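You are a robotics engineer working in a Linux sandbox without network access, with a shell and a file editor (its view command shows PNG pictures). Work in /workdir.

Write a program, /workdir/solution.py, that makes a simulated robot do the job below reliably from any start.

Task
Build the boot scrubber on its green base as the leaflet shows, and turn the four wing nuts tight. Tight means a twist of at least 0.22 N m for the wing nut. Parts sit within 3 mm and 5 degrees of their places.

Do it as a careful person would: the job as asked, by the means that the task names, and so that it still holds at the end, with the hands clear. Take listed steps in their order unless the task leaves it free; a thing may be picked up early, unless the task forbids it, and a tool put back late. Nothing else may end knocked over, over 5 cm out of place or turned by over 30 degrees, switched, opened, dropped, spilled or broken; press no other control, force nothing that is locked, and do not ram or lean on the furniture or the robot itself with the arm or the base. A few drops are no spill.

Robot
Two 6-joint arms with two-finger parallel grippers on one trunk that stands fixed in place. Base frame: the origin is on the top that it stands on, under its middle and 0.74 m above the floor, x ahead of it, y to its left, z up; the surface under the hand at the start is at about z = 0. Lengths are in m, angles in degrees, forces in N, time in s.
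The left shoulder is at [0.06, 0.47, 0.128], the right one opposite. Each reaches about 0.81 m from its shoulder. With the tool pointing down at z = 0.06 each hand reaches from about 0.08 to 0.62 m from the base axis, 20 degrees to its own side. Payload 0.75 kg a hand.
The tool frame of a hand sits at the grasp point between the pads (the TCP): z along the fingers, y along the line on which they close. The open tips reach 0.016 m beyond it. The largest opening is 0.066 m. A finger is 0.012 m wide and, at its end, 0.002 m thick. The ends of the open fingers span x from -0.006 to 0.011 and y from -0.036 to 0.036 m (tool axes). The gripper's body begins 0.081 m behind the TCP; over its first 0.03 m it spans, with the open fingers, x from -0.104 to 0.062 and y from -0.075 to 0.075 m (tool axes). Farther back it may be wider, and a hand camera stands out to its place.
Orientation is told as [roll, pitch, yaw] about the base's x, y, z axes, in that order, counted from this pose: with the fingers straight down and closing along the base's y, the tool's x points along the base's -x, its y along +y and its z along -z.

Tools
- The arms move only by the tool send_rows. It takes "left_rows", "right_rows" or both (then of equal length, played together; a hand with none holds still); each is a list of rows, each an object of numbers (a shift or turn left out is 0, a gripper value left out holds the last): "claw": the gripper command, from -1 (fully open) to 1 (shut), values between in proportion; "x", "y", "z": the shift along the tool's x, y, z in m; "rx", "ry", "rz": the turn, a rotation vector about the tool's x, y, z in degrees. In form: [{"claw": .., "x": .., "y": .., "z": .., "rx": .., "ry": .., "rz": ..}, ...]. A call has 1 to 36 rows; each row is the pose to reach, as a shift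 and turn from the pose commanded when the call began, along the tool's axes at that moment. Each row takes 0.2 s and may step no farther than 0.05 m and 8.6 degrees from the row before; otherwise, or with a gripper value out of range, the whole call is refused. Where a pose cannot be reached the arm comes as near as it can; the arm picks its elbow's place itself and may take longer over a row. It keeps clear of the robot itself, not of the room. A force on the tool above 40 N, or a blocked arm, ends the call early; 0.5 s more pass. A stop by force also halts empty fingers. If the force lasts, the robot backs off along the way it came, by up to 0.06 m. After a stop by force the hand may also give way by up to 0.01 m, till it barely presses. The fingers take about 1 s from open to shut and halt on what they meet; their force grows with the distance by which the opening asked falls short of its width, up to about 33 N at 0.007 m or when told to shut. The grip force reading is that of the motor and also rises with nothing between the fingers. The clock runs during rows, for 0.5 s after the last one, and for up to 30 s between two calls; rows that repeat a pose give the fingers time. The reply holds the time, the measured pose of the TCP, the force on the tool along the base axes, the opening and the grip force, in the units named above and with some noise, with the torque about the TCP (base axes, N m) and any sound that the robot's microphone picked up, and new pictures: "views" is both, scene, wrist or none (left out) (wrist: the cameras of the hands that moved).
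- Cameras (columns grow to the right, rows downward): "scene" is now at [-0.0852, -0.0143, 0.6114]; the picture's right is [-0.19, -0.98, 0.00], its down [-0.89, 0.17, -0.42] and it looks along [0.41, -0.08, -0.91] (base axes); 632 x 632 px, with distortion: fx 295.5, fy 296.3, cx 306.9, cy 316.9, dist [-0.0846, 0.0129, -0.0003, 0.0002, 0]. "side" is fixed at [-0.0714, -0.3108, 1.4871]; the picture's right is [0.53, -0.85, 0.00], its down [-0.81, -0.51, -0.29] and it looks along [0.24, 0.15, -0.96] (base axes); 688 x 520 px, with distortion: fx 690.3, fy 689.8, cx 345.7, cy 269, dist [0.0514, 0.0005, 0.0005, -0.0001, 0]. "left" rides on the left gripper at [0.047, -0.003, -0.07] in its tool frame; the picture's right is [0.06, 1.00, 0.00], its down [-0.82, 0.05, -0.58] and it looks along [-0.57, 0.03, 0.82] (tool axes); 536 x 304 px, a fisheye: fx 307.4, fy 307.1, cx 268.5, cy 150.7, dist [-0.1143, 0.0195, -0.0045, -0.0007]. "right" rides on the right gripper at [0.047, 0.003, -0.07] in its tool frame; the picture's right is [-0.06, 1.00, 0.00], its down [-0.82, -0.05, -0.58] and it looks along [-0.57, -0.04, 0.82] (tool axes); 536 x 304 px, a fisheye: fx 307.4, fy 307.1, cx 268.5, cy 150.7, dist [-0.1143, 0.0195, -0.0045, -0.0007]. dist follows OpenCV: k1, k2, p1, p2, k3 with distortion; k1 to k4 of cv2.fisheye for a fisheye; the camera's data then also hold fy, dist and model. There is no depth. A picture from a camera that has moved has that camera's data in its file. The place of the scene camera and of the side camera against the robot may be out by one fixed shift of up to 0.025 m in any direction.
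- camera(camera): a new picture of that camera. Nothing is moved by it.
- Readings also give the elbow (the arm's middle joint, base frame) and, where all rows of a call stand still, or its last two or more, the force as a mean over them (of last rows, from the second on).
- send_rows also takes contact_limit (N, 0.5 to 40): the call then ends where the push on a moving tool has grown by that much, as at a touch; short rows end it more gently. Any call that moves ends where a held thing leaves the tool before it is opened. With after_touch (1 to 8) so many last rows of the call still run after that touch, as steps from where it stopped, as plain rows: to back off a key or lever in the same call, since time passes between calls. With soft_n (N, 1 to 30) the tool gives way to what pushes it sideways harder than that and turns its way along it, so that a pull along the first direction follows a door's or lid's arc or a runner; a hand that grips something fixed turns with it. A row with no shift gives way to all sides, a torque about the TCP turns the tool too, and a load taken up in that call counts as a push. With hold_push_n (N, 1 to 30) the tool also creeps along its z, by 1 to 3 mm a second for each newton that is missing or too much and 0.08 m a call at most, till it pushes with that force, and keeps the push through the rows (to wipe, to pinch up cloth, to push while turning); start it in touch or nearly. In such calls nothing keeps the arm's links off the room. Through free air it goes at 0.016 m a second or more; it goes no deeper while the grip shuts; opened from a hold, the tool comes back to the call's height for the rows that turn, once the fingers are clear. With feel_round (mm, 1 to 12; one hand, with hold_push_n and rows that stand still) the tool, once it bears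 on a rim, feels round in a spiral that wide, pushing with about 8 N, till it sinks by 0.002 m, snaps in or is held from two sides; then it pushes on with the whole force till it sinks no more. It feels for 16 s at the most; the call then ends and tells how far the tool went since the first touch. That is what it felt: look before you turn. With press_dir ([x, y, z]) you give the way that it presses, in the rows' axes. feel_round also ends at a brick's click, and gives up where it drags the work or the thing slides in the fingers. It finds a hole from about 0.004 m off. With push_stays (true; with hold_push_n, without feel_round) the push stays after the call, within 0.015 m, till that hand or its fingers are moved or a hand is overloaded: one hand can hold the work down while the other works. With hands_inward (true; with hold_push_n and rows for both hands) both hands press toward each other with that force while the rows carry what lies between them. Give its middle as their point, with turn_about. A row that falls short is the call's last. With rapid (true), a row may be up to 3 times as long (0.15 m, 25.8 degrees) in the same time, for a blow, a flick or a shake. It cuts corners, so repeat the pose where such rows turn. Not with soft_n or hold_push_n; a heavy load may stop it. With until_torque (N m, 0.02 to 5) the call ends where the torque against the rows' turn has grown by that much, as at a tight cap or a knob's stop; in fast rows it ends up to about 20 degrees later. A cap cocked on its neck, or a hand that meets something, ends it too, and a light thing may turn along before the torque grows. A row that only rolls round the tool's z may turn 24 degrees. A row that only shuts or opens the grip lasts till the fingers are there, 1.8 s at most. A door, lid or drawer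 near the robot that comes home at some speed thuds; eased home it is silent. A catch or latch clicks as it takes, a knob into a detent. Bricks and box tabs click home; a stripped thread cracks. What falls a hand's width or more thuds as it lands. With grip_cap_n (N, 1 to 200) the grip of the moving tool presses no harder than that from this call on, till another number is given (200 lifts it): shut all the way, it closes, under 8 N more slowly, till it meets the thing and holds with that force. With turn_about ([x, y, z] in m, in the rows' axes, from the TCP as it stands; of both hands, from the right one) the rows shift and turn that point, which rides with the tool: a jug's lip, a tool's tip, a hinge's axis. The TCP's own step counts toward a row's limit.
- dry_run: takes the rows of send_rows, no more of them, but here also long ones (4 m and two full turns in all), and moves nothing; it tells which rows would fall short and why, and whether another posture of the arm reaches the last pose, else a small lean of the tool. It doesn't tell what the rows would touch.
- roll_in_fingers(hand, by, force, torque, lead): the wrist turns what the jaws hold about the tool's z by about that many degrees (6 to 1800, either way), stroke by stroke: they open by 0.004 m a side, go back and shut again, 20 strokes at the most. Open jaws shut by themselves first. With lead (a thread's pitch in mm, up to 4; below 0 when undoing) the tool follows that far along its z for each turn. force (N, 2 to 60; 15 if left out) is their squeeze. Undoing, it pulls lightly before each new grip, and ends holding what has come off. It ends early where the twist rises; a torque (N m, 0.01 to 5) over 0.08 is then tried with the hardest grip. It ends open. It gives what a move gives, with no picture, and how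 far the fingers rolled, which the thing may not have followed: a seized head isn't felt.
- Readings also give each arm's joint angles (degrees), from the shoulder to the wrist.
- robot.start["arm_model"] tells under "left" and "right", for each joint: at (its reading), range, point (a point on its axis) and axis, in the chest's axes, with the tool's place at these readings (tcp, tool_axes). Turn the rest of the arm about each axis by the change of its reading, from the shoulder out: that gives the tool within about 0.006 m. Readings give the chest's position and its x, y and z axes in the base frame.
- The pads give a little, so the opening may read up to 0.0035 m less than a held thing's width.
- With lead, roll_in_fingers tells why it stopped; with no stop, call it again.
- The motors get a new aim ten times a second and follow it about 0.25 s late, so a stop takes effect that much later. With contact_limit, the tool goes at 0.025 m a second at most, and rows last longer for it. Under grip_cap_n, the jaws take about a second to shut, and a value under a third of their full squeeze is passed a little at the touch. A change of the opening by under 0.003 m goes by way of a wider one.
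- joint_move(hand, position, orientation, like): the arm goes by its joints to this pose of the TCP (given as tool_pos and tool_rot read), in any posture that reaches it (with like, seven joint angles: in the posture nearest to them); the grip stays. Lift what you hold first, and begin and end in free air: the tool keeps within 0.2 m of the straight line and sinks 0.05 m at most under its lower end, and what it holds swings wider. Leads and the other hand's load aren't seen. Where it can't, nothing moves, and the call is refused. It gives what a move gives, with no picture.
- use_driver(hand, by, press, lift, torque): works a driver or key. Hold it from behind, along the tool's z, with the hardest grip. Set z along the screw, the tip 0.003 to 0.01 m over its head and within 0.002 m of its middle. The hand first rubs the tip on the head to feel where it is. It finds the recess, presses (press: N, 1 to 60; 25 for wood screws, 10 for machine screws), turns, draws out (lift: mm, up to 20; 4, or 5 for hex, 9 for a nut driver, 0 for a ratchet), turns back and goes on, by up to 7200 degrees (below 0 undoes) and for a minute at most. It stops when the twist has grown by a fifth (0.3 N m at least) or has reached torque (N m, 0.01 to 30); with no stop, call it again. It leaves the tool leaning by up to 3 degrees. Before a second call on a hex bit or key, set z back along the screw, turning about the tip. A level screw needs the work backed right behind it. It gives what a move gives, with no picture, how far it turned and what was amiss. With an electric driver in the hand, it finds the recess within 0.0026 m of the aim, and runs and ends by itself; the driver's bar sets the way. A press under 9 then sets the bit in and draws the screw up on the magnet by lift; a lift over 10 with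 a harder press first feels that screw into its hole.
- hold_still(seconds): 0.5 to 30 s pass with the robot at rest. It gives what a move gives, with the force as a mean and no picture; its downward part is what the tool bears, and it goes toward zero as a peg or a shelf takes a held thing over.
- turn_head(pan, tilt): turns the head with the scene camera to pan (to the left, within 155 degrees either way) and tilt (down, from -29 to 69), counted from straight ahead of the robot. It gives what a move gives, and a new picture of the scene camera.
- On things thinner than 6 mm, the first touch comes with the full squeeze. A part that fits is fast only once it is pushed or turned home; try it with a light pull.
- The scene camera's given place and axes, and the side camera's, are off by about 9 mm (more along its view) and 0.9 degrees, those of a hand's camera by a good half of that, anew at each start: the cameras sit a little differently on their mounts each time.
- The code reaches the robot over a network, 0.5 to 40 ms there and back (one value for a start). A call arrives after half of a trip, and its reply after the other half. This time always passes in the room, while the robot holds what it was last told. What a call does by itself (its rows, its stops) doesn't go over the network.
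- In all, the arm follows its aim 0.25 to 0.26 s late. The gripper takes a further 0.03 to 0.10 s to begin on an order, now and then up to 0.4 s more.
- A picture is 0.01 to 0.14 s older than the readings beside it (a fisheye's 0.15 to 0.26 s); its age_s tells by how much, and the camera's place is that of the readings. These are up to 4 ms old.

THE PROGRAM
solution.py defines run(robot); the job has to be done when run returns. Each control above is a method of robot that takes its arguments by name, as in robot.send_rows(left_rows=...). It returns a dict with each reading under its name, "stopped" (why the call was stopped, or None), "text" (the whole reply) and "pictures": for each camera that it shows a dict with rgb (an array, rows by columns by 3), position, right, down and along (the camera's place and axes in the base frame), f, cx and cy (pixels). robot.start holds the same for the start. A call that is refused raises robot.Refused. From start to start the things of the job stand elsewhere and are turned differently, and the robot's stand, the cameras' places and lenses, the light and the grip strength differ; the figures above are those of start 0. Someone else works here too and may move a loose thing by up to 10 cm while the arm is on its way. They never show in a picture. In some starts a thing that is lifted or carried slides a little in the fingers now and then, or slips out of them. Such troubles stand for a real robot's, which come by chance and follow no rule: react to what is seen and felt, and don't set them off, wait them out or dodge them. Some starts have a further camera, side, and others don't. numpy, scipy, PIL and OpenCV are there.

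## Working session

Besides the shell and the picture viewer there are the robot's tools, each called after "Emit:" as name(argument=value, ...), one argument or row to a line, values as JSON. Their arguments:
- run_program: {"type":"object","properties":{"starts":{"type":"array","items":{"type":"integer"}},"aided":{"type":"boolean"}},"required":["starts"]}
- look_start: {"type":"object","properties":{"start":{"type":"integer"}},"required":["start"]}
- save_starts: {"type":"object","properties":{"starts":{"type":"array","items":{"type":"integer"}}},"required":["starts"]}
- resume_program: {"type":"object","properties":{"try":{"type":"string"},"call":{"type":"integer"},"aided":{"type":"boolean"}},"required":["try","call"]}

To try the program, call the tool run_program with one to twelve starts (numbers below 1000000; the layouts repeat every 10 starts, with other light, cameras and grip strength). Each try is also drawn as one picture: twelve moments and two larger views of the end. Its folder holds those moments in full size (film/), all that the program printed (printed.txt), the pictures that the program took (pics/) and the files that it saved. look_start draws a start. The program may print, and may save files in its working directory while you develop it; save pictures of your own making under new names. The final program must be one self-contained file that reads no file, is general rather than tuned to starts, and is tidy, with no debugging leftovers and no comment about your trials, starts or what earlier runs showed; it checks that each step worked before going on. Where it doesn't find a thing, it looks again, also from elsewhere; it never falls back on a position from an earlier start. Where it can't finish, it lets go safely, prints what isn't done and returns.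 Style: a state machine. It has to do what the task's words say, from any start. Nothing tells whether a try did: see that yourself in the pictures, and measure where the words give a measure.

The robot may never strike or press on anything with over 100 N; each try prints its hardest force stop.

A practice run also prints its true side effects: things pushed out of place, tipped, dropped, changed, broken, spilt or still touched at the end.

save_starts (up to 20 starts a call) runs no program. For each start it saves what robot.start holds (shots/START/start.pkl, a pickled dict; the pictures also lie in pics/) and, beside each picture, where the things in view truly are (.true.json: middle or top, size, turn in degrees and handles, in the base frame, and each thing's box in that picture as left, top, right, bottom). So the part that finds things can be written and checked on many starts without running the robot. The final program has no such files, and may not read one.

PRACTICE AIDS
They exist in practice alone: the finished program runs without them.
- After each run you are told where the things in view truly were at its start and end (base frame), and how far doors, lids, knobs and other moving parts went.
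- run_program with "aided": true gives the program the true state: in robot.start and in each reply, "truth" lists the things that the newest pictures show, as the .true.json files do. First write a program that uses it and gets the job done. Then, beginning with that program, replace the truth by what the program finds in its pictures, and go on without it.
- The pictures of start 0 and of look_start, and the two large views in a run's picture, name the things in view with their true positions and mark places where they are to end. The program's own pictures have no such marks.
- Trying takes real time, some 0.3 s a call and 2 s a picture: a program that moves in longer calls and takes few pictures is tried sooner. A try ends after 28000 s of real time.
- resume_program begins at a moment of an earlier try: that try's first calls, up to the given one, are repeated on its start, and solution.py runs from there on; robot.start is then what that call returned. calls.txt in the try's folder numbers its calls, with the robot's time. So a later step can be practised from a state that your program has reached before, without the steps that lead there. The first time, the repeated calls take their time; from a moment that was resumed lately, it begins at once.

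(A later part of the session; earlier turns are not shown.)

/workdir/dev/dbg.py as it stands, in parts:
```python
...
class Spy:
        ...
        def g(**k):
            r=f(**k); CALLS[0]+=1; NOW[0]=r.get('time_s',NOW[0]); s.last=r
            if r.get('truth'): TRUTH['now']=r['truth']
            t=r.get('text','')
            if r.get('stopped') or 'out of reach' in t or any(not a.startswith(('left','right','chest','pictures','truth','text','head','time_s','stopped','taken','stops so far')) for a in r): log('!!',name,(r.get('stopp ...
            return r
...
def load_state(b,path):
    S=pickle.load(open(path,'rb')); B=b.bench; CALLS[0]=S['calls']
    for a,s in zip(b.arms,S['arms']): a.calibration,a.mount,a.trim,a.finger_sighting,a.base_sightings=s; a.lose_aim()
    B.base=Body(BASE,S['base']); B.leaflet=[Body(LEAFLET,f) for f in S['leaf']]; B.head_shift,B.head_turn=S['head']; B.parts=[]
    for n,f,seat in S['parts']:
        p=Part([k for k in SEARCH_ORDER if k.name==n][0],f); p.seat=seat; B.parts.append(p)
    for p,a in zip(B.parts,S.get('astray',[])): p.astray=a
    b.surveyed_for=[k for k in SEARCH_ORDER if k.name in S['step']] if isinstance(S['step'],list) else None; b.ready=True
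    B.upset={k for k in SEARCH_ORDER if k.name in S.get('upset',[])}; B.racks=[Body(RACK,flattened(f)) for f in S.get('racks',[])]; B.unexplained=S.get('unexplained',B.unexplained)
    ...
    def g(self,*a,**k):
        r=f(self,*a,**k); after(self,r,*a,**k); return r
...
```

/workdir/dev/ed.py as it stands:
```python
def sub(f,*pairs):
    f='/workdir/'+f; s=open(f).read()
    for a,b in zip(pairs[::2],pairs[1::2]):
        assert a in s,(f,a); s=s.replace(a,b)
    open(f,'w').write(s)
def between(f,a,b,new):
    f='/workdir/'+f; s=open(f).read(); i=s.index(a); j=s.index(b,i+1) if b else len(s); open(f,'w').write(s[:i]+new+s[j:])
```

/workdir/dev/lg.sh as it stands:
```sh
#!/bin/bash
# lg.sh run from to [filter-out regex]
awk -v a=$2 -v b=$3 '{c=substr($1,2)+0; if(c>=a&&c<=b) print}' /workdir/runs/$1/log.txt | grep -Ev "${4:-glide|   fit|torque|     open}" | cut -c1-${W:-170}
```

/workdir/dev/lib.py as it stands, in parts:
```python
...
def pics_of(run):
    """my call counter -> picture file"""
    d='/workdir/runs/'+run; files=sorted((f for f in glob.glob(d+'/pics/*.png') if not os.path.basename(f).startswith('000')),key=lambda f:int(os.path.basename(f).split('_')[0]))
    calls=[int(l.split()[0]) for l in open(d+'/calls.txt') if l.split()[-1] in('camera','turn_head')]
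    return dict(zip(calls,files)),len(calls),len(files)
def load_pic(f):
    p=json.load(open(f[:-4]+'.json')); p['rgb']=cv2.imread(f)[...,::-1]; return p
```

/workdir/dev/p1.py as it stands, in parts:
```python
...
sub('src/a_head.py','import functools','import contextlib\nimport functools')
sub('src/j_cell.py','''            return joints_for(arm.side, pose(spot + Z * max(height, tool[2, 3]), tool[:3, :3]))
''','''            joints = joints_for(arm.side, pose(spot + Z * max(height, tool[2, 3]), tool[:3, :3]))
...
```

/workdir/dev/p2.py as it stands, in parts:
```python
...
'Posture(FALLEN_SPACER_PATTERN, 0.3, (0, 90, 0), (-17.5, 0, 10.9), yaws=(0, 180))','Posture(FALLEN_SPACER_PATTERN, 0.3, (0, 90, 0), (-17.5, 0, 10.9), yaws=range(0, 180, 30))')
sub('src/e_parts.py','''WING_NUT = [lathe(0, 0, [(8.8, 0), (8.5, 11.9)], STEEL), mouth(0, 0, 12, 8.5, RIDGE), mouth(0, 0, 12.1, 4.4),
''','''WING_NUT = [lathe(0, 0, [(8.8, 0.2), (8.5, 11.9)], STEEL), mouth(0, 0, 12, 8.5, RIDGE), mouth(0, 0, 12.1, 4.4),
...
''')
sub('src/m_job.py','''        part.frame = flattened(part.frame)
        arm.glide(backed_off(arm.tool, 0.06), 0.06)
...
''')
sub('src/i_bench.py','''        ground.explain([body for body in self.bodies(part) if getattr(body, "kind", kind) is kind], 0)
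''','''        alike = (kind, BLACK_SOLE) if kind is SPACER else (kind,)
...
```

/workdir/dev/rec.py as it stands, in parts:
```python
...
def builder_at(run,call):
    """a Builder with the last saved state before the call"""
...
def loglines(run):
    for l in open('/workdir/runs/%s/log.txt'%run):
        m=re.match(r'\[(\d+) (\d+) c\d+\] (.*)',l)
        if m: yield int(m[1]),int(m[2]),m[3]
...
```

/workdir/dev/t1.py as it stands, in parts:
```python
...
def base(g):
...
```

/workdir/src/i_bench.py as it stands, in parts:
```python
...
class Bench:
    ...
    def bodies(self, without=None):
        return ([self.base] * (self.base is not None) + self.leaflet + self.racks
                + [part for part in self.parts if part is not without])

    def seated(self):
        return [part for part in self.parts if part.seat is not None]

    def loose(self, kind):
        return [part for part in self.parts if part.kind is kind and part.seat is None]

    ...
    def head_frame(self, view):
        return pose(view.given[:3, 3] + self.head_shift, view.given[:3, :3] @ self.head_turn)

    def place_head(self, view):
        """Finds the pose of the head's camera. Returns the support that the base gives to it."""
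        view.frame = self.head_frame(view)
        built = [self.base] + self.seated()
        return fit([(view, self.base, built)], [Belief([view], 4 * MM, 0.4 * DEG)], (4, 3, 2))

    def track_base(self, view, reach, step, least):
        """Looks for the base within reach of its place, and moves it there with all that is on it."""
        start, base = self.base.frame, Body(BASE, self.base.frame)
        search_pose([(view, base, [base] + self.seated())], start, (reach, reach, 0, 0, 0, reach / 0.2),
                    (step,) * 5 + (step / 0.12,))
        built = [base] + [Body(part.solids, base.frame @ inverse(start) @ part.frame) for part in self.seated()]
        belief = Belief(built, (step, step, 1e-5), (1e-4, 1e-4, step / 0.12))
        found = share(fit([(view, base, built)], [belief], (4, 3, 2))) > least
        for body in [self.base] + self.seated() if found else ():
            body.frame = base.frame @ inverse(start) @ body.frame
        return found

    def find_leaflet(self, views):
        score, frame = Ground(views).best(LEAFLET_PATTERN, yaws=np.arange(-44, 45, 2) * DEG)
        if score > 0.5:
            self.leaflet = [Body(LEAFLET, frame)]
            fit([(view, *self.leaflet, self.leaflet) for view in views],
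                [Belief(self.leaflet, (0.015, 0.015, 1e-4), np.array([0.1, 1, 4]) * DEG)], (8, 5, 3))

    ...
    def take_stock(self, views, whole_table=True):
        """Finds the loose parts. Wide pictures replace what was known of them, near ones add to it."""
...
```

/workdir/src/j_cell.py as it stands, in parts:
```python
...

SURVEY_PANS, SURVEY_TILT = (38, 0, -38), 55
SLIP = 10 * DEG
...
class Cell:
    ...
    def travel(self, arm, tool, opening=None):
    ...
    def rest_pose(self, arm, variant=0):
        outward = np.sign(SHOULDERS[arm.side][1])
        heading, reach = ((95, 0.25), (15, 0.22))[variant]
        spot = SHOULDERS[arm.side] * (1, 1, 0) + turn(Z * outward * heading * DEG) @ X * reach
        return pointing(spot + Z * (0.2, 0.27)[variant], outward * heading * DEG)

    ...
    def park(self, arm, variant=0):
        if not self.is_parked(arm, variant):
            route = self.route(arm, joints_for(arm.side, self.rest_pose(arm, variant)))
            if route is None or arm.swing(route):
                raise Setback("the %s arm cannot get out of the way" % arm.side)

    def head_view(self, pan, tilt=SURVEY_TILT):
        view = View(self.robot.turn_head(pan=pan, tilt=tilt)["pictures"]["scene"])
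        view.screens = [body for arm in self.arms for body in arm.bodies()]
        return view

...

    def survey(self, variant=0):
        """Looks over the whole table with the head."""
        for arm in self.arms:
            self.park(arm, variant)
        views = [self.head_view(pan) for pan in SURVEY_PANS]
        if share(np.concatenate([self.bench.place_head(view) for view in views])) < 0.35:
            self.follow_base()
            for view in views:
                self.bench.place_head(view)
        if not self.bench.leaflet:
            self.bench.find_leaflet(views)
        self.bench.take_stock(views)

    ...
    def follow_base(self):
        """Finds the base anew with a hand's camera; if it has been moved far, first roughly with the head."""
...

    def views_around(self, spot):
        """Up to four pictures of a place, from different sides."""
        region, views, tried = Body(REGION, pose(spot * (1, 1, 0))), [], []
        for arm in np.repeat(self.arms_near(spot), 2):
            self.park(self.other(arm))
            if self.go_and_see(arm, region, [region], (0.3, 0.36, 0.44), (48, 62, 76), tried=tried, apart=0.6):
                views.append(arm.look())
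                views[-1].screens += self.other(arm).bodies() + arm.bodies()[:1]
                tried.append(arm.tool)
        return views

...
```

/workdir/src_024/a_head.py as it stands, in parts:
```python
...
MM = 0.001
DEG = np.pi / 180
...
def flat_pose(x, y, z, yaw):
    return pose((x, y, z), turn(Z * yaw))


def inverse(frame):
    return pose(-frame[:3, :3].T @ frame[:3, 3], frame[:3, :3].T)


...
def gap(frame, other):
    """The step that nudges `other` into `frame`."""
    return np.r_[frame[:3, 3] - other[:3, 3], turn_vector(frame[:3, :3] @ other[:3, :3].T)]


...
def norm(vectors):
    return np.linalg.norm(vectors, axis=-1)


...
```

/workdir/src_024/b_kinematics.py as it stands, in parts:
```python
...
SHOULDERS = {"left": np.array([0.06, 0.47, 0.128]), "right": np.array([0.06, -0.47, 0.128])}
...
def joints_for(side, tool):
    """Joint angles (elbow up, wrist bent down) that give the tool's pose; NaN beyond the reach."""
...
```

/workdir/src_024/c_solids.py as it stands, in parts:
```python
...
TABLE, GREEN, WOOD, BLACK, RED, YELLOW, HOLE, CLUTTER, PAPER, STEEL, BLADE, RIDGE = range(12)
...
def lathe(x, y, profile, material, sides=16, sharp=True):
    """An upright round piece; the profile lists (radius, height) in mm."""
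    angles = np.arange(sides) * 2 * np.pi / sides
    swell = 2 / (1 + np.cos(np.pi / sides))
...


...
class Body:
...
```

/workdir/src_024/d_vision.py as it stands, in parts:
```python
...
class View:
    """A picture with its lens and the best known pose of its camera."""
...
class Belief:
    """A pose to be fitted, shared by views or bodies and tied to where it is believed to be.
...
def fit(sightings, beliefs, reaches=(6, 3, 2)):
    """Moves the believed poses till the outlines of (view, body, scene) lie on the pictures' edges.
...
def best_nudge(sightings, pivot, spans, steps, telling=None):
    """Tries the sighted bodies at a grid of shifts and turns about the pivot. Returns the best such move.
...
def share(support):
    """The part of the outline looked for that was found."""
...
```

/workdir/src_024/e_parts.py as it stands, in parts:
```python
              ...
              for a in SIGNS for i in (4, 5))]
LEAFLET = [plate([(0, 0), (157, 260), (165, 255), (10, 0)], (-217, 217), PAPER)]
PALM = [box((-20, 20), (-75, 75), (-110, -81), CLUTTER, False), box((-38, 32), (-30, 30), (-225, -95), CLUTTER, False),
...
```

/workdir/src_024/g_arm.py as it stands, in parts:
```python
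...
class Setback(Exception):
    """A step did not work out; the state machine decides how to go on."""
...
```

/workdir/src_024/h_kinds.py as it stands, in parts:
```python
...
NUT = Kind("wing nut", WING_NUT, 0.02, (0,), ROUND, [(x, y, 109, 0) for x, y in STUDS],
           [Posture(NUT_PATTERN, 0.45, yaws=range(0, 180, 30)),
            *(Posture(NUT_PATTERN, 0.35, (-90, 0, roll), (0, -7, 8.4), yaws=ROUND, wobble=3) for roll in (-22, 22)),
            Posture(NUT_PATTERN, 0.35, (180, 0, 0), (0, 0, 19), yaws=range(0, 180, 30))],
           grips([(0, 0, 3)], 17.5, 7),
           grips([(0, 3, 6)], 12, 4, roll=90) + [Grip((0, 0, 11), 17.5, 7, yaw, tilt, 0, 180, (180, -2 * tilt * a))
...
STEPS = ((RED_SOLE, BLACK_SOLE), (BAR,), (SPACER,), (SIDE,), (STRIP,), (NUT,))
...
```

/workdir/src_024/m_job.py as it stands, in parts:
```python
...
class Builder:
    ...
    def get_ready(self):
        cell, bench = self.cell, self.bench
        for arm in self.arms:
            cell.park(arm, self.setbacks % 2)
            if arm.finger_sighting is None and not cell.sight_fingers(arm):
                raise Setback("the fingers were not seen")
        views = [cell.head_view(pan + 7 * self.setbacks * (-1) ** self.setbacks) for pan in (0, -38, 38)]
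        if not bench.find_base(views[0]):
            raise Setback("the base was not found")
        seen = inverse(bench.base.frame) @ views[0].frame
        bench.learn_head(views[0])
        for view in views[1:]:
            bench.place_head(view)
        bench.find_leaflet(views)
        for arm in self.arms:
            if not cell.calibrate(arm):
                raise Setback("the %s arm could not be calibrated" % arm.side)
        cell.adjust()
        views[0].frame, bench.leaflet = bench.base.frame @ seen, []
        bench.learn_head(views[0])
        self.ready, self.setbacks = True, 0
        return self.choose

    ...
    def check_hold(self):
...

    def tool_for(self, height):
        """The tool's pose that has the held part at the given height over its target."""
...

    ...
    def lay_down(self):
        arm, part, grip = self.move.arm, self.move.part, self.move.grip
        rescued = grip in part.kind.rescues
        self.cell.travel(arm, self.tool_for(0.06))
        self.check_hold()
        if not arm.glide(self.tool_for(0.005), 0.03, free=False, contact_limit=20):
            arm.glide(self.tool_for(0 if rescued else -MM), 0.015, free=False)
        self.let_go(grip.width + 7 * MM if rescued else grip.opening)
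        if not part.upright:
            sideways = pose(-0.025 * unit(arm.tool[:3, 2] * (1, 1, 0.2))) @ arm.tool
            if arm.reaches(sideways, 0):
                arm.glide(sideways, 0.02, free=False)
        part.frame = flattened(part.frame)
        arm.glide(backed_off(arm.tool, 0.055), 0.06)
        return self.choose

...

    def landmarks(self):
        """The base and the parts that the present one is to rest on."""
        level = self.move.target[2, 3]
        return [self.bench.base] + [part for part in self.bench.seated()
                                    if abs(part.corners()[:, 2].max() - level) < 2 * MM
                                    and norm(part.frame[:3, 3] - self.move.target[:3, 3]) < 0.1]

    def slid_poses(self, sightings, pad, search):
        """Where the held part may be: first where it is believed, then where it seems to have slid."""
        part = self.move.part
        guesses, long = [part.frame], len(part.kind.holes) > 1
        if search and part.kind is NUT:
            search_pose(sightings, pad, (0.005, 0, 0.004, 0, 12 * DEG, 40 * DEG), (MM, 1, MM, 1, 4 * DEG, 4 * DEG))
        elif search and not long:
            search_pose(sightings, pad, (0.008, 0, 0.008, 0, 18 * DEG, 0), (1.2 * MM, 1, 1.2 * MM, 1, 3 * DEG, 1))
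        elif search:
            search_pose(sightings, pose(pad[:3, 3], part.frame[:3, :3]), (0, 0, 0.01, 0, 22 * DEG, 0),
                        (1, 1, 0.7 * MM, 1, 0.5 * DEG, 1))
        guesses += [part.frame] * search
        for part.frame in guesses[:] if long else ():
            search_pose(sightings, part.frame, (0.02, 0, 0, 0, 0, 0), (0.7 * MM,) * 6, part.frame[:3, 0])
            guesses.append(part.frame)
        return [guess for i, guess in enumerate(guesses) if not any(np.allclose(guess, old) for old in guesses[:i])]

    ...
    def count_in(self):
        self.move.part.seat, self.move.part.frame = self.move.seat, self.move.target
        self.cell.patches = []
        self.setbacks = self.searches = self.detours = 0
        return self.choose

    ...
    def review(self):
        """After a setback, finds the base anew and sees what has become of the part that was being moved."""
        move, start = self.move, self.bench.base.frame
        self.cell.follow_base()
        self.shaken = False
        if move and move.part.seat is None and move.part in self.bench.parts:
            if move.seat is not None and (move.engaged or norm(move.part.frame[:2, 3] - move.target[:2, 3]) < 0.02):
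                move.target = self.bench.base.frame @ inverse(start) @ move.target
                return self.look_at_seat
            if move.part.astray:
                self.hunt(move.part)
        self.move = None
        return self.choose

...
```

```bash
cd /workdir/dev; python3 - <<'E'
from ed import *
between('src/i_bench.py','    def track_base(','    def find_leaflet(','''    def track_base(self, view, reach):
        """Looks in a picture of the head for the base within reach of its place, and moves it there with its parts."""
        view.frame, step = self.head_frame(view), 4 * MM
        built = [Body(body.solids, body.frame) for body in [self.base] + self.seated()]
        sightings = [(view, body, built) for body in built]
        nudge = best_nudge(sightings, self.base.frame, (reach, reach, 0, 0, 0, reach / 0.2), (step,) * 5 + (2 * DEG,))
        for body in built:
            body.frame = nudge @ body.frame
        belief = Belief(built, (step, step, 1e-5), (1e-4, 1e-4, 2 * DEG))
        found = share(fit(sightings, [belief], (4, 3, 2, 2)))
        for body, moved in zip([self.base] + self.seated(), built) if found > 0.5 else ():
            body.frame = moved.frame
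        return found

''')
sub('src/m_job.py','''        self.cell.travel(arm, self.tool_for(0.06))
        self.check_hold()
''','''        self.planner.failed_grips.append(self.tool_for(0))
        self.cell.travel(arm, self.tool_for(0.06))
        self.planner.failed_grips.pop()
        self.check_hold()
''')
E
cat > t54.py <<'E'
from rec import *
rng=np.random.default_rng(0)
for run in sorted(os.path.basename(d) for p in sys.argv[2:] for d in glob.glob('/workdir/runs/%s*'%p)):
    L=list(loglines(run)); calls=[c-1 for c,t,l in L if l.startswith('stock')]; P=pics_of(run)[0]; out=[]
    for c in calls[::int(sys.argv[1])]:
        if c not in P or 'scene' not in P[c]: continue
        b=builder_at(run,c); B=b.bench; v=View(load_pic(P[c])); 
        for p in B.seated():
            if p.kind is NUT: p.solids=[lathe(0,0,[(20,0),(20,19)],CLUTTER,12,False)]
        v.screens=[body for a in b.arms for body in a.bodies(joints_for(a.side,b.cell.rest_pose(a)))]
        f0=B.base.frame; s=B.track_base(v,0.012); g=gap(B.base.frame,f0)
        out.append('%d:%.2f(%.1f %.1f %.1f)'%(len(B.seated()),s,g[0]*1e3,g[1]*1e3,g[5]/DEG))
    print(run[-2:],' '.join(out),flush=True)
E
python3 t54.py 1 022 024
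```

```text
50 0:0.87(0.1 -0.2 -0.1) 0:0.87(0.1 0.1 -0.0) 0:0.86(-0.2 -0.1 0.0) 0:0.86(0.0 0.1 -0.0) 0:0.88(-0.0 -0.1 -0.0) 0:0.86(0.1 0.0 -0.0) 0:0.87(-0.0 0.2 -0.0) 0:0.89(-0.0 0.1 -0.0) 0:0.87(0.1 -0.2 -0.1)
51 0:0.87(0.0 0.0 0.0) 3:0.85(0.4 0.1 -0.0) 4:0.82(0.4 0.4 0.0) 6:0.79(-0.1 -0.1 -0.0) 10:0.78(-0.1 0.1 0.0) 11:0.75(0.0 0.5 0.0) 12:0.75(0.1 0.8 0.1) 14:0.78(0.1 0.9 0.2)
52 0:0.86(-0.0 0.0 -0.0) 3:0.89(0.1 -0.0 -0.0) 3:0.90(0.0 -0.1 -0.1) 4:0.91(0.2 0.0 0.0) 6:0.77(0.3 -0.0 0.2) 10:0.77(0.1 -0.1 0.1) 12:0.81(-0.1 0.2 0.0) 14:0.81(0.1 -0.0 0.1) 16:0.82(-1.5 -1.0 0.2) 16:0.82(-1.6 -1.0 0.2) 17:0.80(-2.6 -0.1 0.7) 17:0.81(-2.6 -0.0 0.7) 17:0.81(-2.6 -0.2 0.7) 17:0.80(-2.5 -0.3 0.6) 17:0.81(-2.7 -0.1 0.7) 17:0.81(-2.5 -0.0 0.7) 17:0.79(-2.6 -0.1 0.7) 17:0.80(-2.4 -0.1 0.6) 17:0.79(-2.5 -0.1 0.7) 17:0.80(-2.6 -0.1 0.8) 17:0.80(-2.6 -0.1 0.8) 17:0.78(-2.6 -0.1 0.7) 17:0.80(-2.6 -0.2 0.8) 17:0.78(-2.6 -0.1 0.8) 17:0.81(-2.6 -0.1 0.7) 17:0.82(-2.8 -0.1 0.7)
53 0:0.86(0.0 0.1 0.0) 4:0.87(0.4 0.3 -0.1) 6:0.80(0.1 0.1 -0.1) 7:0.79(0.1 0.2 -0.1) 10:0.80(0.1 0.2 -0.1) 12:0.77(0.0 0.2 -0.1) 13:0.78(0.0 0.0 -0.1) 14:0.79(-0.0 0.0 -0.1) 17:0.81(-0.9 0.6 0.2) 17:0.80(-0.9 0.4 0.2) 17:0.80(-0.8 0.4 0.1)
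54 0:0.84(0.1 -0.1 0.0) 1:0.86(0.2 0.1 0.0) 1:0.85(0.2 0.0 0.1) 2:0.86(0.1 0.0 0.1) 4:0.89(0.3 0.4 0.1) 5:0.83(0.4 0.2 0.1) 5:0.86(0.4 0.3 0.1) 6:0.82(0.6 0.2 0.1) 7:0.81(0.4 0.2 0.1) 10:0.78(0.4 0.2 0.0) 12:0.78(0.4 0.6 0.2) 13:0.83(0.4 0.1 0.1) 13:0.84(0.2 0.2 0.2) 13:0.84(0.2 0.0 0.2) 13:0.84(0.0 -0.2 -0.0) 13:0.83(0.1 -0.0 0.0) 13:0.84(0.2 -0.1 0.0) 13:0.85(0.0 -0.1 0.0) 13:0.84(0.0 -0.0 0.0) 13:0.84(-0.0 -0.1 0.0) 13:0.85(0.0 0.0 0.1) 13:0.88(0.2 0.1 0.1)
55 0:0.83(0.0 -0.0 -0.0) 4:0.85(0.1 0.4 -0.1) 6:0.77(0.0 0.1 0.1) 10:0.72(0.1 0.3 0.1) 12:0.74(-0.0 0.4 0.0) 14:0.79(-0.2 0.1 -0.1)
56 0:0.85(0.0 -0.1 0.1) 3:0.86(0.2 0.2 0.1) 4:0.82(0.4 0.0 0.1) 4:0.81(0.5 0.2 0.1) 6:0.73(-0.2 0.0 0.1) 7:0.71(-0.0 -0.0 0.0) 8:0.73(-0.2 0.0 0.0) 10:0.72(-0.3 -0.1 0.0) 12:0.67(-0.3 0.1 -0.0) 14:0.76(-0.3 0.1 -0.1)
57 0:0.85(0.2 0.1 0.0) 4:0.84(0.6 0.3 -0.1) 5:0.83(0.4 0.1 0.0) 5:0.87(0.2 0.0 -0.0) 5:0.88(0.2 -0.2 -0.1) 5:0.87(0.3 0.2 -0.0) 5:0.89(0.3 0.0 0.0) 5:0.89(0.3 0.2 -0.0) 5:0.89(0.3 0.0 0.0) 5:0.85(0.4 0.0 0.0) 5:0.87(0.4 0.1 0.0) 5:0.85(0.6 0.1 0.0) 5:0.84(0.4 0.1 0.0) 5:0.89(0.3 0.2 0.0) 5:0.85(0.1 0.1 -0.0) 5:0.89(0.2 0.0 0.0) 5:0.89(0.3 0.1 0.0) 5:0.90(0.4 0.0 0.0) 5:0.89(0.4 0.1 0.0) 5:0.86(0.3 0.0 0.0) 5:0.86(0.4 -0.0 0.1) 5:0.87(0.6 0.2 0.1) 5:0.89(0.4 0.0 0.0) 5:0.89(0.4 -0.0 0.0)
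58 0:0.86(0.1 0.1 0.0) 1:0.85(0.2 -0.1 -0.0) 3:0.84(0.2 -0.1 0.0) 3:0.84(0.2 -0.2 0.0) 3:0.84(0.3 -0.2 0.1) 3:0.84(0.3 -0.2 0.1) 3:0.84(0.3 -0.1 0.1) 3:0.84(0.3 -0.3 -0.0) 3:0.85(0.3 -0.1 0.0) 3:0.85(0.3 -0.1 -0.0) 3:0.84(0.2 -0.1 0.0) 3:0.83(0.3 -0.2 0.0) 3:0.83(0.2 -0.2 0.1) 3:0.84(0.2 -0.2 0.1) 3:0.84(0.2 -0.1 0.1) 3:0.85(0.2 -0.1 0.1) 3:0.83(0.2 -0.2 0.0) 3:0.84(0.3 -0.1 0.1) 3:0.85(0.3 -0.2 0.1) 3:0.83(0.3 -0.2 0.0) 3:0.84(0.2 -0.2 0.0) 3:0.84(0.3 -0.3 0.1) 3:0.83(0.2 -0.2 0.1) 3:0.84(0.2 -0.1 0.1)
59 0:0.79(0.1 0.0 -0.0) 4:0.85(0.2 0.1 -0.0) 6:0.74(0.3 0.2 0.0) 9:0.73(0.0 0.2 0.0) 10:0.74(0.0 0.2 0.1) 12:0.80(-0.1 0.2 0.0) 14:0.83(0.1 -0.1 -0.0)
60 0:0.86(-0.2 -0.1 -0.1) 1:0.87(0.0 0.2 -0.1) 1:0.86(0.4 0.1 -0.1) 1:0.87(-0.2 -1.0 0.1) 1:0.88(-0.1 0.3 -0.0) 4:0.88(-0.0 0.3 -0.1) 6:0.76(0.2 0.2 0.0) 10:0.79(0.2 0.1 -0.0) 11:0.80(0.0 -0.5 -0.2) 11:0.81(-0.3 -0.1 -0.2) 12:0.79(-0.2 -0.3 -0.2) 13:0.82(-0.2 -0.2 -0.2) 13:0.81(-0.0 -0.9 -0.2) 14:0.83(-0.1 -0.7 -0.1) 15:0.85(0.1 -0.9 -0.3)
61 0:0.83(-0.0 0.1 -0.0) 1:0.85(-1.0 3.2 0.1) 4:0.84(-1.0 3.3 0.0) 6:0.74(-1.5 3.1 0.1) 6:0.72(-0.3 0.7 -0.1) 9:0.77(-0.4 0.4 -0.1)
62 0:0.81(-0.0 -0.1 0.0) 1:0.84(-2.0 -0.3 0.1) 1:0.82(-0.3 -1.1 0.0) 3:0.88(-0.2 -1.0 -0.0) 3:0.88(-1.4 0.0 -0.0) 3:0.86(-1.3 0.0 -0.0) 3:0.88(-1.3 -0.5 -0.1) 3:0.88(-1.4 -0.6 -0.0) 3:0.88(-1.9 -0.2 0.0) 3:0.89(-1.8 -0.1 0.0) 3:0.88(-1.8 -0.4 0.0) 3:0.89(-1.8 -0.5 -0.0) 3:0.86(-1.7 0.3 -0.0) 3:0.88(-1.6 0.3 -0.0) 3:0.89(-0.1 0.4 -0.1) 3:0.87(-0.0 0.3 -0.1) 3:0.88(-1.7 -0.3 -0.0) 3:0.87(-1.7 -0.3 0.1) 3:0.88(-1.4 -0.2 -0.0) 3:0.88(-1.2 -0.3 -0.0)
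63 0:0.84(-0.3 -0.0 0.0) 1:0.87(1.0 -0.3 0.1) 1:0.87(0.5 -0.6 0.1) 4:0.81(0.6 -0.3 0.1) 6:0.78(0.5 -0.4 0.1) 10:0.80(0.3 -0.3 0.2) 10:0.75(-1.7 -0.0 0.0) 12:0.71(-1.6 -0.1 -0.1) 13:0.73(-2.0 0.3 -0.1) 14:0.77(-1.7 0.4 -0.0) 17:0.72(-2.2 -0.1 -0.3) 17:0.74(-2.2 -0.2 -0.2) 17:0.32(0.0 0.0 0.0) 17:0.32(0.0 0.0 -0.0) 17:0.31(0.0 0.0 -0.0) 17:0.32(0.0 0.0 -0.0) 17:0.32(0.0 0.0 -0.0) 17:0.31(0.0 0.0 -0.0) 17:0.31(0.0 0.0 -0.0) 17:0.31(0.0 0.0 0.0) 17:0.75(1.1 0.1 -0.1) 17:0.75(1.1 0.1 -0.1)
64 0:0.85(0.0 0.0 0.0) 1:0.87(-2.5 0.3 -0.1) 1:0.83(-2.4 0.3 -0.1) 4:0.89(-2.2 0.3 -0.1) 4:0.89(-2.7 0.1 -0.1) 5:0.88(-3.0 0.2 -0.1) 5:0.90(-2.7 0.5 -0.1) 5:0.92(-2.8 0.7 -0.0) 5:0.90(-2.8 0.4 -0.1) 5:0.92(-2.4 0.8 0.0) 5:0.92(-2.8 0.3 -0.1) 5:0.89(-2.4 0.1 0.0) 5:0.87(-2.8 0.5 0.0)
65 0:0.84(-0.0 0.1 -0.0) 3:0.81(0.2 -0.4 0.1) 3:0.80(0.2 -0.5 0.0) 4:0.83(0.2 -0.5 -0.0) 6:0.80(-0.4 -0.5 -0.0) 9:0.83(-2.5 -0.5 -0.2) 10:0.82(-2.5 -0.4 -0.2) 11:0.65(-1.0 -1.6 -0.4) 12:0.77(-1.0 -1.6 -0.4) 12:0.78(-1.3 -0.4 -0.1) 13:0.84(-1.3 -0.4 -0.2) 13:0.85(-1.3 -0.7 -0.1) 13:0.85(-1.2 -0.6 -0.1) 13:0.84(-1.4 -0.7 -0.1) 13:0.83(-1.3 -0.6 -0.1) 13:0.82(-0.9 0.1 -0.1) 13:0.81(-0.7 -0.1 -0.1) 13:0.85(-1.4 -0.1 -0.0) 13:0.86(-1.2 -0.2 -0.1) 13:0.85(-1.1 -0.7 -0.1) 13:0.84(-1.3 -0.3 -0.1) 13:0.84(-1.5 -0.5 -0.1) 13:0.79(-1.3 -0.4 -0.2)
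66 0:0.84(-0.1 0.1 0.0) 3:0.89(0.2 0.1 0.0) 4:0.80(0.2 0.2 0.1) 6:0.71(-0.5 -0.1 0.1) 6:0.69(-1.2 1.0 0.1) 9:0.74(-0.9 0.8 0.0) 10:0.72(-1.0 0.7 0.1) 10:0.75(0.6 1.9 0.1)
67 0:0.88(0.2 0.0 -0.0) 4:0.82(0.5 0.3 0.0) 5:0.79(0.1 0.1 0.1) 5:0.82(0.2 0.2 -0.0) 5:0.81(-0.3 0.5 -0.1) 5:0.83(0.1 0.6 -0.1) 5:0.76(-0.3 0.9 -0.1) 6:0.75(-0.3 0.8 -0.1) 9:0.76(-0.7 0.6 -0.2) 10:0.78(-0.5 0.6 -0.3)
68 0:0.86(0.2 0.0 -0.0) 1:0.82(1.3 0.4 -0.2) 1:0.83(0.6 -1.1 -0.0) 4:0.80(0.8 -1.1 -0.0) 5:0.71(0.5 -0.8 -0.0) 5:0.72(0.4 -0.8 -0.0) 5:0.70(-1.7 -1.0 -0.1) 5:0.69(-0.8 -0.3 0.0) 5:0.72(-1.6 -0.8 -0.1) 5:0.73(-1.3 -0.8 -0.2) 5:0.70(-0.8 1.6 0.4) 5:0.70(0.4 2.2 0.2) 5:0.73(-0.9 0.0 0.0)
69 0:0.82(0.1 0.1 -0.1) 4:0.89(0.3 0.2 -0.1) 4:0.83(-0.8 0.6 -0.1) 4:0.84(-0.8 0.6 -0.1) 6:0.78(-0.4 0.6 -0.1) 6:0.79(-1.7 0.7 0.0) 6:0.82(-1.2 -0.1 -0.1) 9:0.87(-1.4 0.1 -0.1) 10:0.84(-1.6 0.1 -0.1) 11:0.78(-1.2 0.7 -0.4) 11:0.78(-1.3 1.4 -0.3) 12:0.80(-1.2 1.1 -0.1) 14:0.85(-1.3 1.1 -0.2) 15:0.84(-1.1 0.8 -0.2) 15:0.87(-1.0 1.3 -0.2)
```

```bash
cd /workdir/dev; python3 - <<'E'
from ed import *
between('src/i_bench.py','    def track_base(','    def find_leaflet(','''    def track_base(self, view, reach):
        """Looks for the base within reach of its place, and moves it there with all that is on it."""
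        view.frame, step = self.head_frame(view), 4 * MM
        built = [Body(body.solids, body.frame) for body in self.built()]
        sightings = [(view, body, built) for body in built]
        nudge = best_nudge(sightings, self.base.frame, (reach, reach, 0, 0, 0, reach / 0.2), (step,) * 5 + (2 * DEG,))
        for body in built:
            body.frame = nudge @ body.frame
        found = share(fit(sightings, [Belief(built, (step, step, 1e-5), (1e-4, 1e-4, 2 * DEG))], (4, 3, 2, 2))) > 0.52
        for body, moved in zip(self.built(), built) if found else ():
            body.frame = moved.frame
        return found

''')
sub('src/i_bench.py','''    def loose(self, kind):''','''    def built(self):
        return [self.base] + self.seated()

    def loose(self, kind):''',
'''        """Finds the pose of the head's camera. Returns the support that the base gives to it."""
        view.frame = self.head_frame(view)
        built = [self.base] + self.seated()
        return fit([(view, self.base, built)], [Belief([view], 4 * MM, 0.4 * DEG)], (4, 3, 2))
''','''        """Finds the pose of the head's camera by the base."""
        view.frame = self.head_frame(view)
        fit([(view, self.base, self.built())], [Belief([view], 4 * MM, 0.4 * DEG)], (4, 3, 2))
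''')
between('src/j_cell.py','    def survey(','    def views_around(','''    def follow_base(self, variant=0):
        """Parks the arms and finds the base anew with the head. Returns the picture."""
        for arm in self.arms:
            self.park(arm, variant)
        view = self.head_view(0)
        if not any(self.bench.track_base(view, reach) for reach in (0.06, 0.15)):
            raise Setback("the base is lost")
        return view

    def survey(self, variant=0):
        """Looks over the whole table with the head."""
        views = [self.follow_base(variant)] + [self.head_view(pan) for pan in SIDE_PANS]
        for view in views:
            self.bench.place_head(view)
        if not self.bench.leaflet:
            self.bench.find_leaflet(views)
        self.bench.take_stock(views)

    def arms_near(self, point):
        return sorted(self.arms, key=lambda arm: norm(SHOULDERS[arm.side] - point))

''')
sub('src/j_cell.py','SURVEY_PANS, SURVEY_TILT = (38, 0, -38), 55','SIDE_PANS, SURVEY_TILT = (-38, 38), 55')
sub('src/m_job.py','for pan in (0, -38, 38)]','for pan in (0, *SIDE_PANS)]',
'self.cell.follow_base()\n        self.shaken','self.cell.follow_base(self.setbacks // 3 % 2)\n        self.shaken',
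'''        self.move.part.seat, self.move.part.frame = self.move.seat, self.move.target
''','''        part = self.move.part
        part.seat, part.frame = self.move.seat, self.move.target
        if part.kind is NUT:
            part.solids, self.shaken = SPUN_NUT, True
''')
between('src/m_job.py','    def landmarks(self):','    def slid_poses(','''    def landmarks(self):
        """The base, and what has been put on it in the leaflet's present step and the one before."""
        step = [self.move.part.kind in kinds for kinds in STEPS].index(True)
        recent = sum(STEPS[max(step - 1, 0):step + 1], ())
        return [self.bench.base] + [part for part in self.bench.seated() if part.kind in recent]

''')
sub('src/e_parts.py','LEAFLET = [plate','SPUN_NUT = [lathe(0, 0, [(14, 0), (20, 12), (20, 19)], CLUTTER, 12, False)]\nLEAFLET = [plate')
sub('dev/rec.py',"p.seat=seat; B.parts.append(p)","p.seat=seat; B.parts.append(p); p.solids=SPUN_NUT if seat is not None and p.kind is NUT else p.solids")
sub('dev/dbg.py',"p.seat=seat; B.parts.append(p)","p.seat=seat; B.parts.append(p); p.solids=SPUN_NUT if seat is not None and p.kind is NUT else p.solids")
E
cat > t55.py <<'E'
from rec import *
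rng=np.random.default_rng(0)
for run in sorted(os.path.basename(d) for p in sys.argv[1:] for d in glob.glob('/workdir/runs/%s*'%p)):
    L=list(loglines(run)); calls=[c-1 for c,t,l in L if l.startswith('stock')]; P=pics_of(run)[0]; out=[]; seen=set()
    for c in calls:
        if c not in P or 'scene' not in P[c]: continue
        b=builder_at(run,c); B=b.bench; n=len(B.seated())
        if n not in (0,4,10,14) or n in seen: continue
        seen.add(n); v=View(load_pic(P[c])); 
        v.screens=[body for a in b.arms for body in a.bodies(joints_for(a.side,b.cell.rest_pose(a)))]
        f0=B.base.frame; d=rng.uniform(-1,1,3)*[.07,.07,15*DEG]*rng.choice([0.1,0.4,1]); m=f0@flat_pose(d[0],d[1],0,d[2])@inverse(f0)
        for body in B.built(): body.frame=m@body.frame
        t=time.time(); s=[r for r in (0.06,0.15) if B.track_base(v,r)][:1] if False else next((r for r in (0.06,0.15) if B.track_base(v,r)),None); g=gap(B.base.frame,f0)
        out.append('%d:[%.0f %.0f %.0f]%s(%.1f %.1f %.1f)%.0fs'%(n,d[0]*1e3,d[1]*1e3,d[2]/DEG,s,g[0]*1e3,g[1]*1e3,g[5]/DEG,time.time()-t))
    print(run[-2:],' '.join(out),flush=True)
E
(python3 t55.py 022 > /tmp/a.txt &  python3 t43.py 'scraper' 024_start64 > /tmp/b.txt; wait); cat /tmp/a.txt /tmp/b.txt | cut -c1-220
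```

```text
50 0:[2 -3 -1]0.06(0.1 -0.2 -0.1)2s
51 0:[4 6 0]0.06(0.0 0.0 0.0)2s 4:[3 1 1]0.06(0.4 0.4 -0.0)2s 10:[-70 50 -14]0.15(-0.1 0.1 0.0)27s 14:[3 -5 1]0.06(0.1 0.9 0.2)2s
52 0:[-11 -4 -6]0.06(-0.0 0.0 -0.0)1s 4:[-5 2 0]0.06(0.2 0.0 0.0)1s 10:[-7 28 6]0.06(0.1 -0.1 0.1)1s 14:[26 21 6]0.06(0.1 -0.0 0.1)1s
53 0:[-20 12 0]0.06(0.0 0.1 0.0)1s 4:[-3 -0 1]0.06(0.4 0.3 -0.1)2s 10:[-20 10 -5]0.06(0.0 0.2 -0.1)2s 14:[1 -2 -0]0.06(-0.0 0.0 -0.1)2s
54 0:[-38 17 -12]0.06(0.1 -0.1 0.0)1s 4:[47 40 -8]0.06(0.3 0.4 0.1)1s 10:[-62 -23 -10]0.06(0.4 0.2 0.0)2s
55 0:[-7 41 -8]0.06(0.0 -0.0 -0.0)1s 4:[-1 -4 -1]0.06(0.1 0.4 -0.1)2s 10:[11 -28 5]0.06(0.1 0.3 0.1)2s 14:[6 -2 -1]0.06(-0.2 0.1 -0.1)2s
56 0:[7 24 -1]0.06(0.0 -0.1 0.1)1s 4:[-0 -10 4]0.06(0.4 0.0 0.1)1s 10:[69 63 -1]0.15(-0.3 -0.1 0.0)21s 14:[-0 4 9]0.06(-0.3 0.1 -0.1)1s
57 0:[-12 33 6]0.06(0.2 0.1 0.0)1s 4:[-54 32 13]0.06(0.7 0.3 -0.1)1s
58 0:[7 -7 1]0.06(0.1 0.1 -0.0)1s
59 0:[64 -49 14]0.06(0.2 -0.0 -0.0)1s 4:[5 5 -0]0.06(0.2 0.1 -0.0)1s 10:[4 6 -1]0.06(0.0 0.2 0.1)1s 14:[5 -8 13]0.06(0.1 -0.1 -0.0)1s
024_start64 372 insert scraper bar 0.71->0.69 old [ 0.2  0.4 93.1] [-0.8  0.5 -1. ] new [-1.7  0.6 95. ] [-0.5  0.3 -0.8]
024_start64 437 align scraper bar 0.75->0.67 old [  1.2  -0.  109.8] [ 0.  -3.8 -3.7] new [  1.   -0.2 109.6] [ 0.1 -4.6 -3.8]
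024_start64 444 insert scraper bar 0.72->0.62 old [ -1.9  -0.7 100.6] [ 0.5 -3.8 -4.1] new [ -1.6  -0.7 100.4] [ 0.5 -5.1 -4.3]
024_start64 448 insert scraper bar 0.64->0.64 old [-2.5  0.9 96. ] [ 1.3 -5.9 -6.6] new [ -2.8 -18.5  94.7] [-16.6  -7.   -7. ]
024_start64 451 align scraper bar 0.63->0.63 old [ -0.7  -1.1 111.2] [ 0.6 -5.7 -7. ] new [ -0.2 -17.8 110.6] [-16.6  -6.   -7.1]
024_start64 500 align scraper bar 0.77->0.77 old [  0.7  -4.6 112.1] [-3.8 -0.1 -3.4] new [  1.1   0.2 112.9] [ 0.9 -1.4 -2.3]
024_start64 504 align scraper bar 0.87->0.85 old [  0.7   0.4 110. ] [-3.4 -0.7 -3.3] new [  1.    4.6 109.6] [ 0.5 -1.6 -3.2]
024_start64 512 insert scraper bar 0.78->0.80 old [  0.3  -0.2 100.5] [-3.1 -1.4 -3.9] new [  0.6   3.9 100.2] [ 0.3 -2.  -3.8]
024_start64 516 insert scraper bar 0.66->0.69 old [  0.4  -1.1 100.5] [-2.4 -2.1 -4.9] new [  0.7   2.9 100.3] [ 0.7 -2.7 -4.9]
024_start64 621 align scraper bar 0.90->0.92 old [ -1.5  -1.  143.8] [ 0.4 -0.4  0.1] new [ -0.1  -1.6 143.5] [ 0.5  0.1 -0.1]
024_start64 793 align scraper bar 0.78->0.82 old [ -1.6   0.5 110.2] [ 1.6  0.7 -2.9] new [  0.9   0.2 109.6] [ 0.5  1.7 -2.6]
024_start64 806 align scraper bar 0.83->0.85 old [  0.4  -0.9 108.7] [ 1.7  0.2 -2.2] new [  0.7  -5.4 109.6] [-1.8 -1.1 -1.4]
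024_start64 810 align scraper bar 0.81->0.79 old [  0.4  -1.3 111.9] [ 1.  -0.5 -0.8] new [  0.5  -4.9 111.7] [-2.8 -1.1 -0.9]
024_start64 818 insert scraper bar 0.84->0.86 old [ -0.1   0.1 100.5] [ 1.3 -0.8 -1.2] new [  0.4  -4.3 100.1] [-2.1 -1.3 -1.2]
024_start64 822 insert scraper bar 0.76->0.77 old [  0.6  -0.1 100.7] [ 1.7 -1.2 -2. ] new [  0.7  -4.6 100.3] [-1.8 -1.9 -2. ]
024_start64 825 align scraper bar 0.83->0.83 old [ -0.5   0.5 109.3] [ 1.7 -0.7 -2.1] new [  0.   -3.2 109.3] [-2.4 -1.3 -1.8]
024_start64 829 align scraper bar 0.81->0.83 old [  0.3   0.5 109.6] [ 1.7 -0.3 -1.8] new [  0.4  -4.  109.5] [-2.  -1.3 -2. ]
024_start64 835 insert scraper bar 0.81->0.79 old [  1.3   0.2 100.5] [ 1.7 -0.9 -2.2] new [  1.5  -3.6 100.2] [-2.6 -1.8 -2.2]
024_start64 839 insert scraper bar 0.71->0.69 old [-2.2  0.7 96.1] [ 2.6 -0.9 -4.2] new [-2.  -4.  95.6] [-1.1 -2.  -4.5]
024_start64 842 align scraper bar 0.75->0.76 old [  0.4   0.1 112.8] [ 2.7 -1.  -4.5] new [  0.8  -3.7 112.5] [-2.  -1.6 -4.4]
024_start64 846 align scraper bar 0.76->0.75 old [ -0.6   0.  108.3] [ 2.7 -0.8 -4.7] new [ -0.2  -4.  108. ] [-2.2 -1.7 -4.5]
024_start64 852 insert scraper bar 0.72->0.74 old [  0.8  -0.7 100.5] [ 2.7 -1.3 -5. ] new [  0.8  -4.8 100.4] [-2.2 -2.1 -5. ]
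024_start64 856 insert scraper bar 0.72->0.74 old [  0.9  -0.7 100.6] [ 3.  -1.3 -5.7] new [  0.9  -4.8 100.4] [-2.1 -2.2 -5.7]
024_start64 908 align scraper bar 0.86->0.89 old [ -0.4  -0.5 108.8] [-2.3  1.8  2.9] new [  0.9  -0.8 108.3] [-1.9  2.2  2.8]
024_start64 912 align scraper bar 0.83->0.87 old [ -1.4  -0.3 111.6] [-2.1  2.   2.8] new [  0.1  -0.4 111.2] [-1.9  2.4  2.7]
024_start64 921 insert scraper bar 0.85->0.82 old [  0.4   0.1 100.7] [-1.8  1.3  1.6] new [  0.7  -2.1 100.3] [-2.   0.3  1.3]
024_start64 1067 align scraper bar 0.86->0.86 old [ -0.6  -0.1 108.7] [-0.2 -0.7  0.4] new [  0.6  -0.2 108.3] [ 1.  -1.1  0.1]
024_start64 1303 insert scraper bar 0.59->0.64 old [ 0.2 -0.5 98.8] [-0.  -1.  -0.4] new [  0.5  -0.5 100. ] [ 1.4 -2.2 -0.5]
024_start64 181 mean share change -0.001 median shift 0.46
```

```bash
cd /workdir; W=170 dev/lg.sh 024_start64 430 460 glide | head -40; ls runs/024_start64/d448* runs/024_start64/d451*
```

```text
[430 1006 c50]    fit d430_4_measure_held.jpg 125/130 | -1.0 0.2 2.3 -0.2 -0.2 -0.2
[430 1006 c50]    fit d430_5_measure_held.jpg 86/121 93/138 50/54 128/134 | 1.8 -0.9 -1.1 0.0 0.0 -0.3 | -0.3 -0.7 0.3 0.8 -1.9 0.1 | -0.0 -0.3 0.3 0.0 0.0 -0.0
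[430 1006 c50]    fit d430_6_measure_held.jpg 90/127 82/136 52/54 128/134 | 1.9 -1.0 -1.1 -0.0 0.0 -0.2 | 0.3 -0.7 0.5 0.8 -1.9 0.1 | 0.0 -0.3 0.3 0.0 0.0 -0.0
[430 1006 c50]   held 0.68 True from target [-2.8  0.6 96.3  2.1 -0.1 -0. ] in hand [ 0.3 -0.8 -3.5 -0.7 -3.6 -0.1]
[430 1006 c50]   on_pegs False
[431 1008 c50] == align
[433 1008 c50]    fit d433_7_measure_held.jpg 132/139 | -1.2 0.2 2.2 -0.2 -0.3 -0.2
[433 1008 c50]    fit d433_8_measure_held.jpg 88/121 88/141 49/57 134/141 | 1.8 -0.7 -0.8 0.0 0.1 -0.3 | -0.1 -0.5 0.7 0.7 -0.6 0.3 | -0.0 -0.3 0.3 0.0 0.0 -0.0
[433 1008 c50]    fit d433_9_measure_held.jpg 86/121 93/141 49/57 133/141 | 1.7 -0.7 -0.5 -0.0 0.1 -0.3 | -0.5 -0.5 1.8 0.6 -0.4 0.3 | -0.0 -0.2 0.2 0.0 0.0 -0.0
[433 1008 c51]    fit d433_0_measure_held.jpg 85/119 93/141 49/57 133/141 | 1.5 -0.6 -0.9 0.0 0.1 -0.3 | -1.5 -0.5 -0.0 0.7 -0.6 0.3 | -0.1 -0.3 0.3 0.0 0.0 0.0
[433 1008 c51]    fit d433_1_measure_held.jpg 83/119 90/141 50/58 132/140 | 1.4 -0.7 -0.6 0.0 0.1 -0.3 | -1.9 -0.4 1.2 0.5 -0.4 0.3 | -0.1 -0.2 0.2 0.0 0.0 -0.0
[433 1008 c51]   held 0.66 True from target [ -1.3   0.7 110.5   0.9   0.2  -0.3] in hand [ 0.4 -0.8 -3.2 -0.8 -4.3  0.1]
[437 1011 c51]    fit d437_2_measure_held.jpg 133/139 | -1.1 0.3 2.1 -0.2 -0.3 -0.2
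[437 1011 c51]    fit d437_3_measure_held.jpg 83/121 82/141 50/59 132/140 | 2.0 -0.9 -0.7 0.1 0.1 -0.3 | 0.1 -0.6 0.1 0.5 0.1 0.1 | -0.0 -0.2 0.3 0.0 0.0 -0.0
[437 1011 c51]    fit d437_4_measure_held.jpg 85/121 113/140 51/59 133/140 | 1.9 -1.0 -0.6 0.0 0.1 -0.3 | -0.5 -0.7 1.9 0.7 0.1 0.1 | -0.0 -0.2 0.3 0.0 0.0 -0.0
[437 1011 c51]    fit d437_5_measure_held.jpg 83/120 89/140 32/59 133/140 | 0.8 -0.8 -1.3 0.0 0.1 -0.1 | -1.0 -0.6 -0.2 0.5 0.2 0.1 | -0.1 -0.2 0.3 0.0 0.0 -0.0
[437 1011 c52]    fit d437_6_measure_held.jpg 85/121 112/140 31/59 133/140 | 0.9 -0.9 -1.2 0.0 0.1 -0.2 | -1.3 -0.7 1.7 0.7 0.1 0.1 | -0.0 -0.2 0.3 0.0 0.0 -0.0
[437 1011 c52]   held 0.75 True from target [  1.2  -0.  109.8  -0.7   0.    0.1] in hand [ 0.  -0.9 -3.8 -0.7 -3.7 -0.1]
[437 1011 c52] == insert
[444 1020 c52]    fit d444_7_measure_held.jpg 128/134 | -1.1 0.3 2.1 -0.2 -0.2 -0.2
[444 1020 c52]    fit d444_8_measure_held.jpg 87/119 100/137 52/58 131/137 | 2.1 -0.9 -0.8 0.0 0.1 -0.3 | -0.3 -0.5 0.1 0.6 -0.4 0.5 | -0.0 -0.2 0.3 0.0 0.0 -0.0
[444 1020 c52]    fit d444_9_measure_held.jpg 88/119 101/137 52/58 130/136 | 2.0 -0.9 -0.8 0.0 0.1 -0.3 | -0.7 -0.5 0.0 0.6 -0.5 0.5 | -0.0 -0.2 0.3 0.0 0.0 -0.0
[444 1020 c52]   held 0.72 True from target [ -1.9  -0.7 100.6  -0.1  -0.6  -0.4] in hand [ 0.5 -1.  -3.8 -0.7 -4.1  0.3]
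[444 1020 c52]   on_pegs False
[445 1028 c52]   FEEL (np.float64(0.09399995019338783), 0.003)
[448 1030 c52]    fit d448_0_measure_held.jpg 127/132 | -1.2 0.3 2.0 -0.2 -0.2 -0.2
[448 1030 c52]    fit d448_1_measure_held.jpg 77/117 89/138 24/55 129/134 | 0.9 -1.0 -0.8 -0.0 0.1 -0.0 | 0.2 -0.5 -0.4 0.6 -2.6 0.2 | -0.0 -0.2 0.3 0.0 0.0 -0.0
[448 1030 c52]   held 0.64 True from target [-2.5  0.9 96.   2.6  0.  -0.2] in hand [ 1.3 -0.8 -5.9 -0.6 -6.6  0. ]
[448 1030 c52]   on_pegs False
[449 1032 c52] == align
[451 1032 c52]    fit d451_2_measure_held.jpg 132/139 | -1.2 0.2 2.2 -0.2 -0.2 -0.2
[451 1032 c53]    fit d451_3_measure_held.jpg 72/119 93/139 34/66 133/140 | 0.9 -0.7 -0.9 -0.1 0.0 -0.0 | 0.7 -0.6 0.8 0.3 -0.3 0.3 | 0.0 -0.2 0.3 0.0 0.0 -0.0
[451 1032 c53]    fit d451_4_measure_held.jpg 71/119 91/139 35/66 133/140 | 0.8 -0.6 -0.8 -0.1 0.0 -0.1 | 0.3 -0.6 1.9 0.4 -0.4 0.3 | -0.0 -0.2 0.3 0.0 0.0 -0.0
[451 1032 c53]    fit d451_5_measure_held.jpg 71/119 92/139 37/65 133/140 | 0.6 -0.6 -1.0 -0.1 0.1 -0.1 | -0.7 -0.6 0.2 0.3 -0.4 0.3 | -0.0 -0.2 0.3 0.0 0.0 -0.0
[451 1032 c53]    fit d451_6_measure_held.jpg 76/124 81/132 35/66 133/140 | 0.7 -0.6 -0.9 -0.0 0.1 -0.1 | -0.4 -0.7 1.6 0.4 -0.5 0.3 | -0.0 -0.2 0.3 0.0 0.0 -0.0
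[451 1032 c53]   held 0.63 True from target [ -0.7  -1.1 111.2   0.4   0.4  -0.2] in hand [ 0.6 -0.9 -5.7 -0.4 -7.   0.2]
[451 1032 c53] SETBACK align Setback('the scraper bar has slid too far in the fingers') 
[451 1032 c53] == recover
[453 1037 c53] == lay_down
[459 1054 c53]      open l 21.0 -> 21.4
runs/024_start64/d448_0_measure_held.jpg
runs/024_start64/d448_1_measure_held.jpg
runs/024_start64/d451_2_measure_held.jpg
runs/024_start64/d451_3_measure_held.jpg
runs/024_start64/d451_4_measure_held.jpg
runs/024_start64/d451_5_measure_held.jpg
runs/024_start64/d451_6_measure_held.jpg
```

```bash
cd /workdir; cp runs/024_start64/d448_1_measure_held.jpg v/a.jpg
```

```text
(no output)
```

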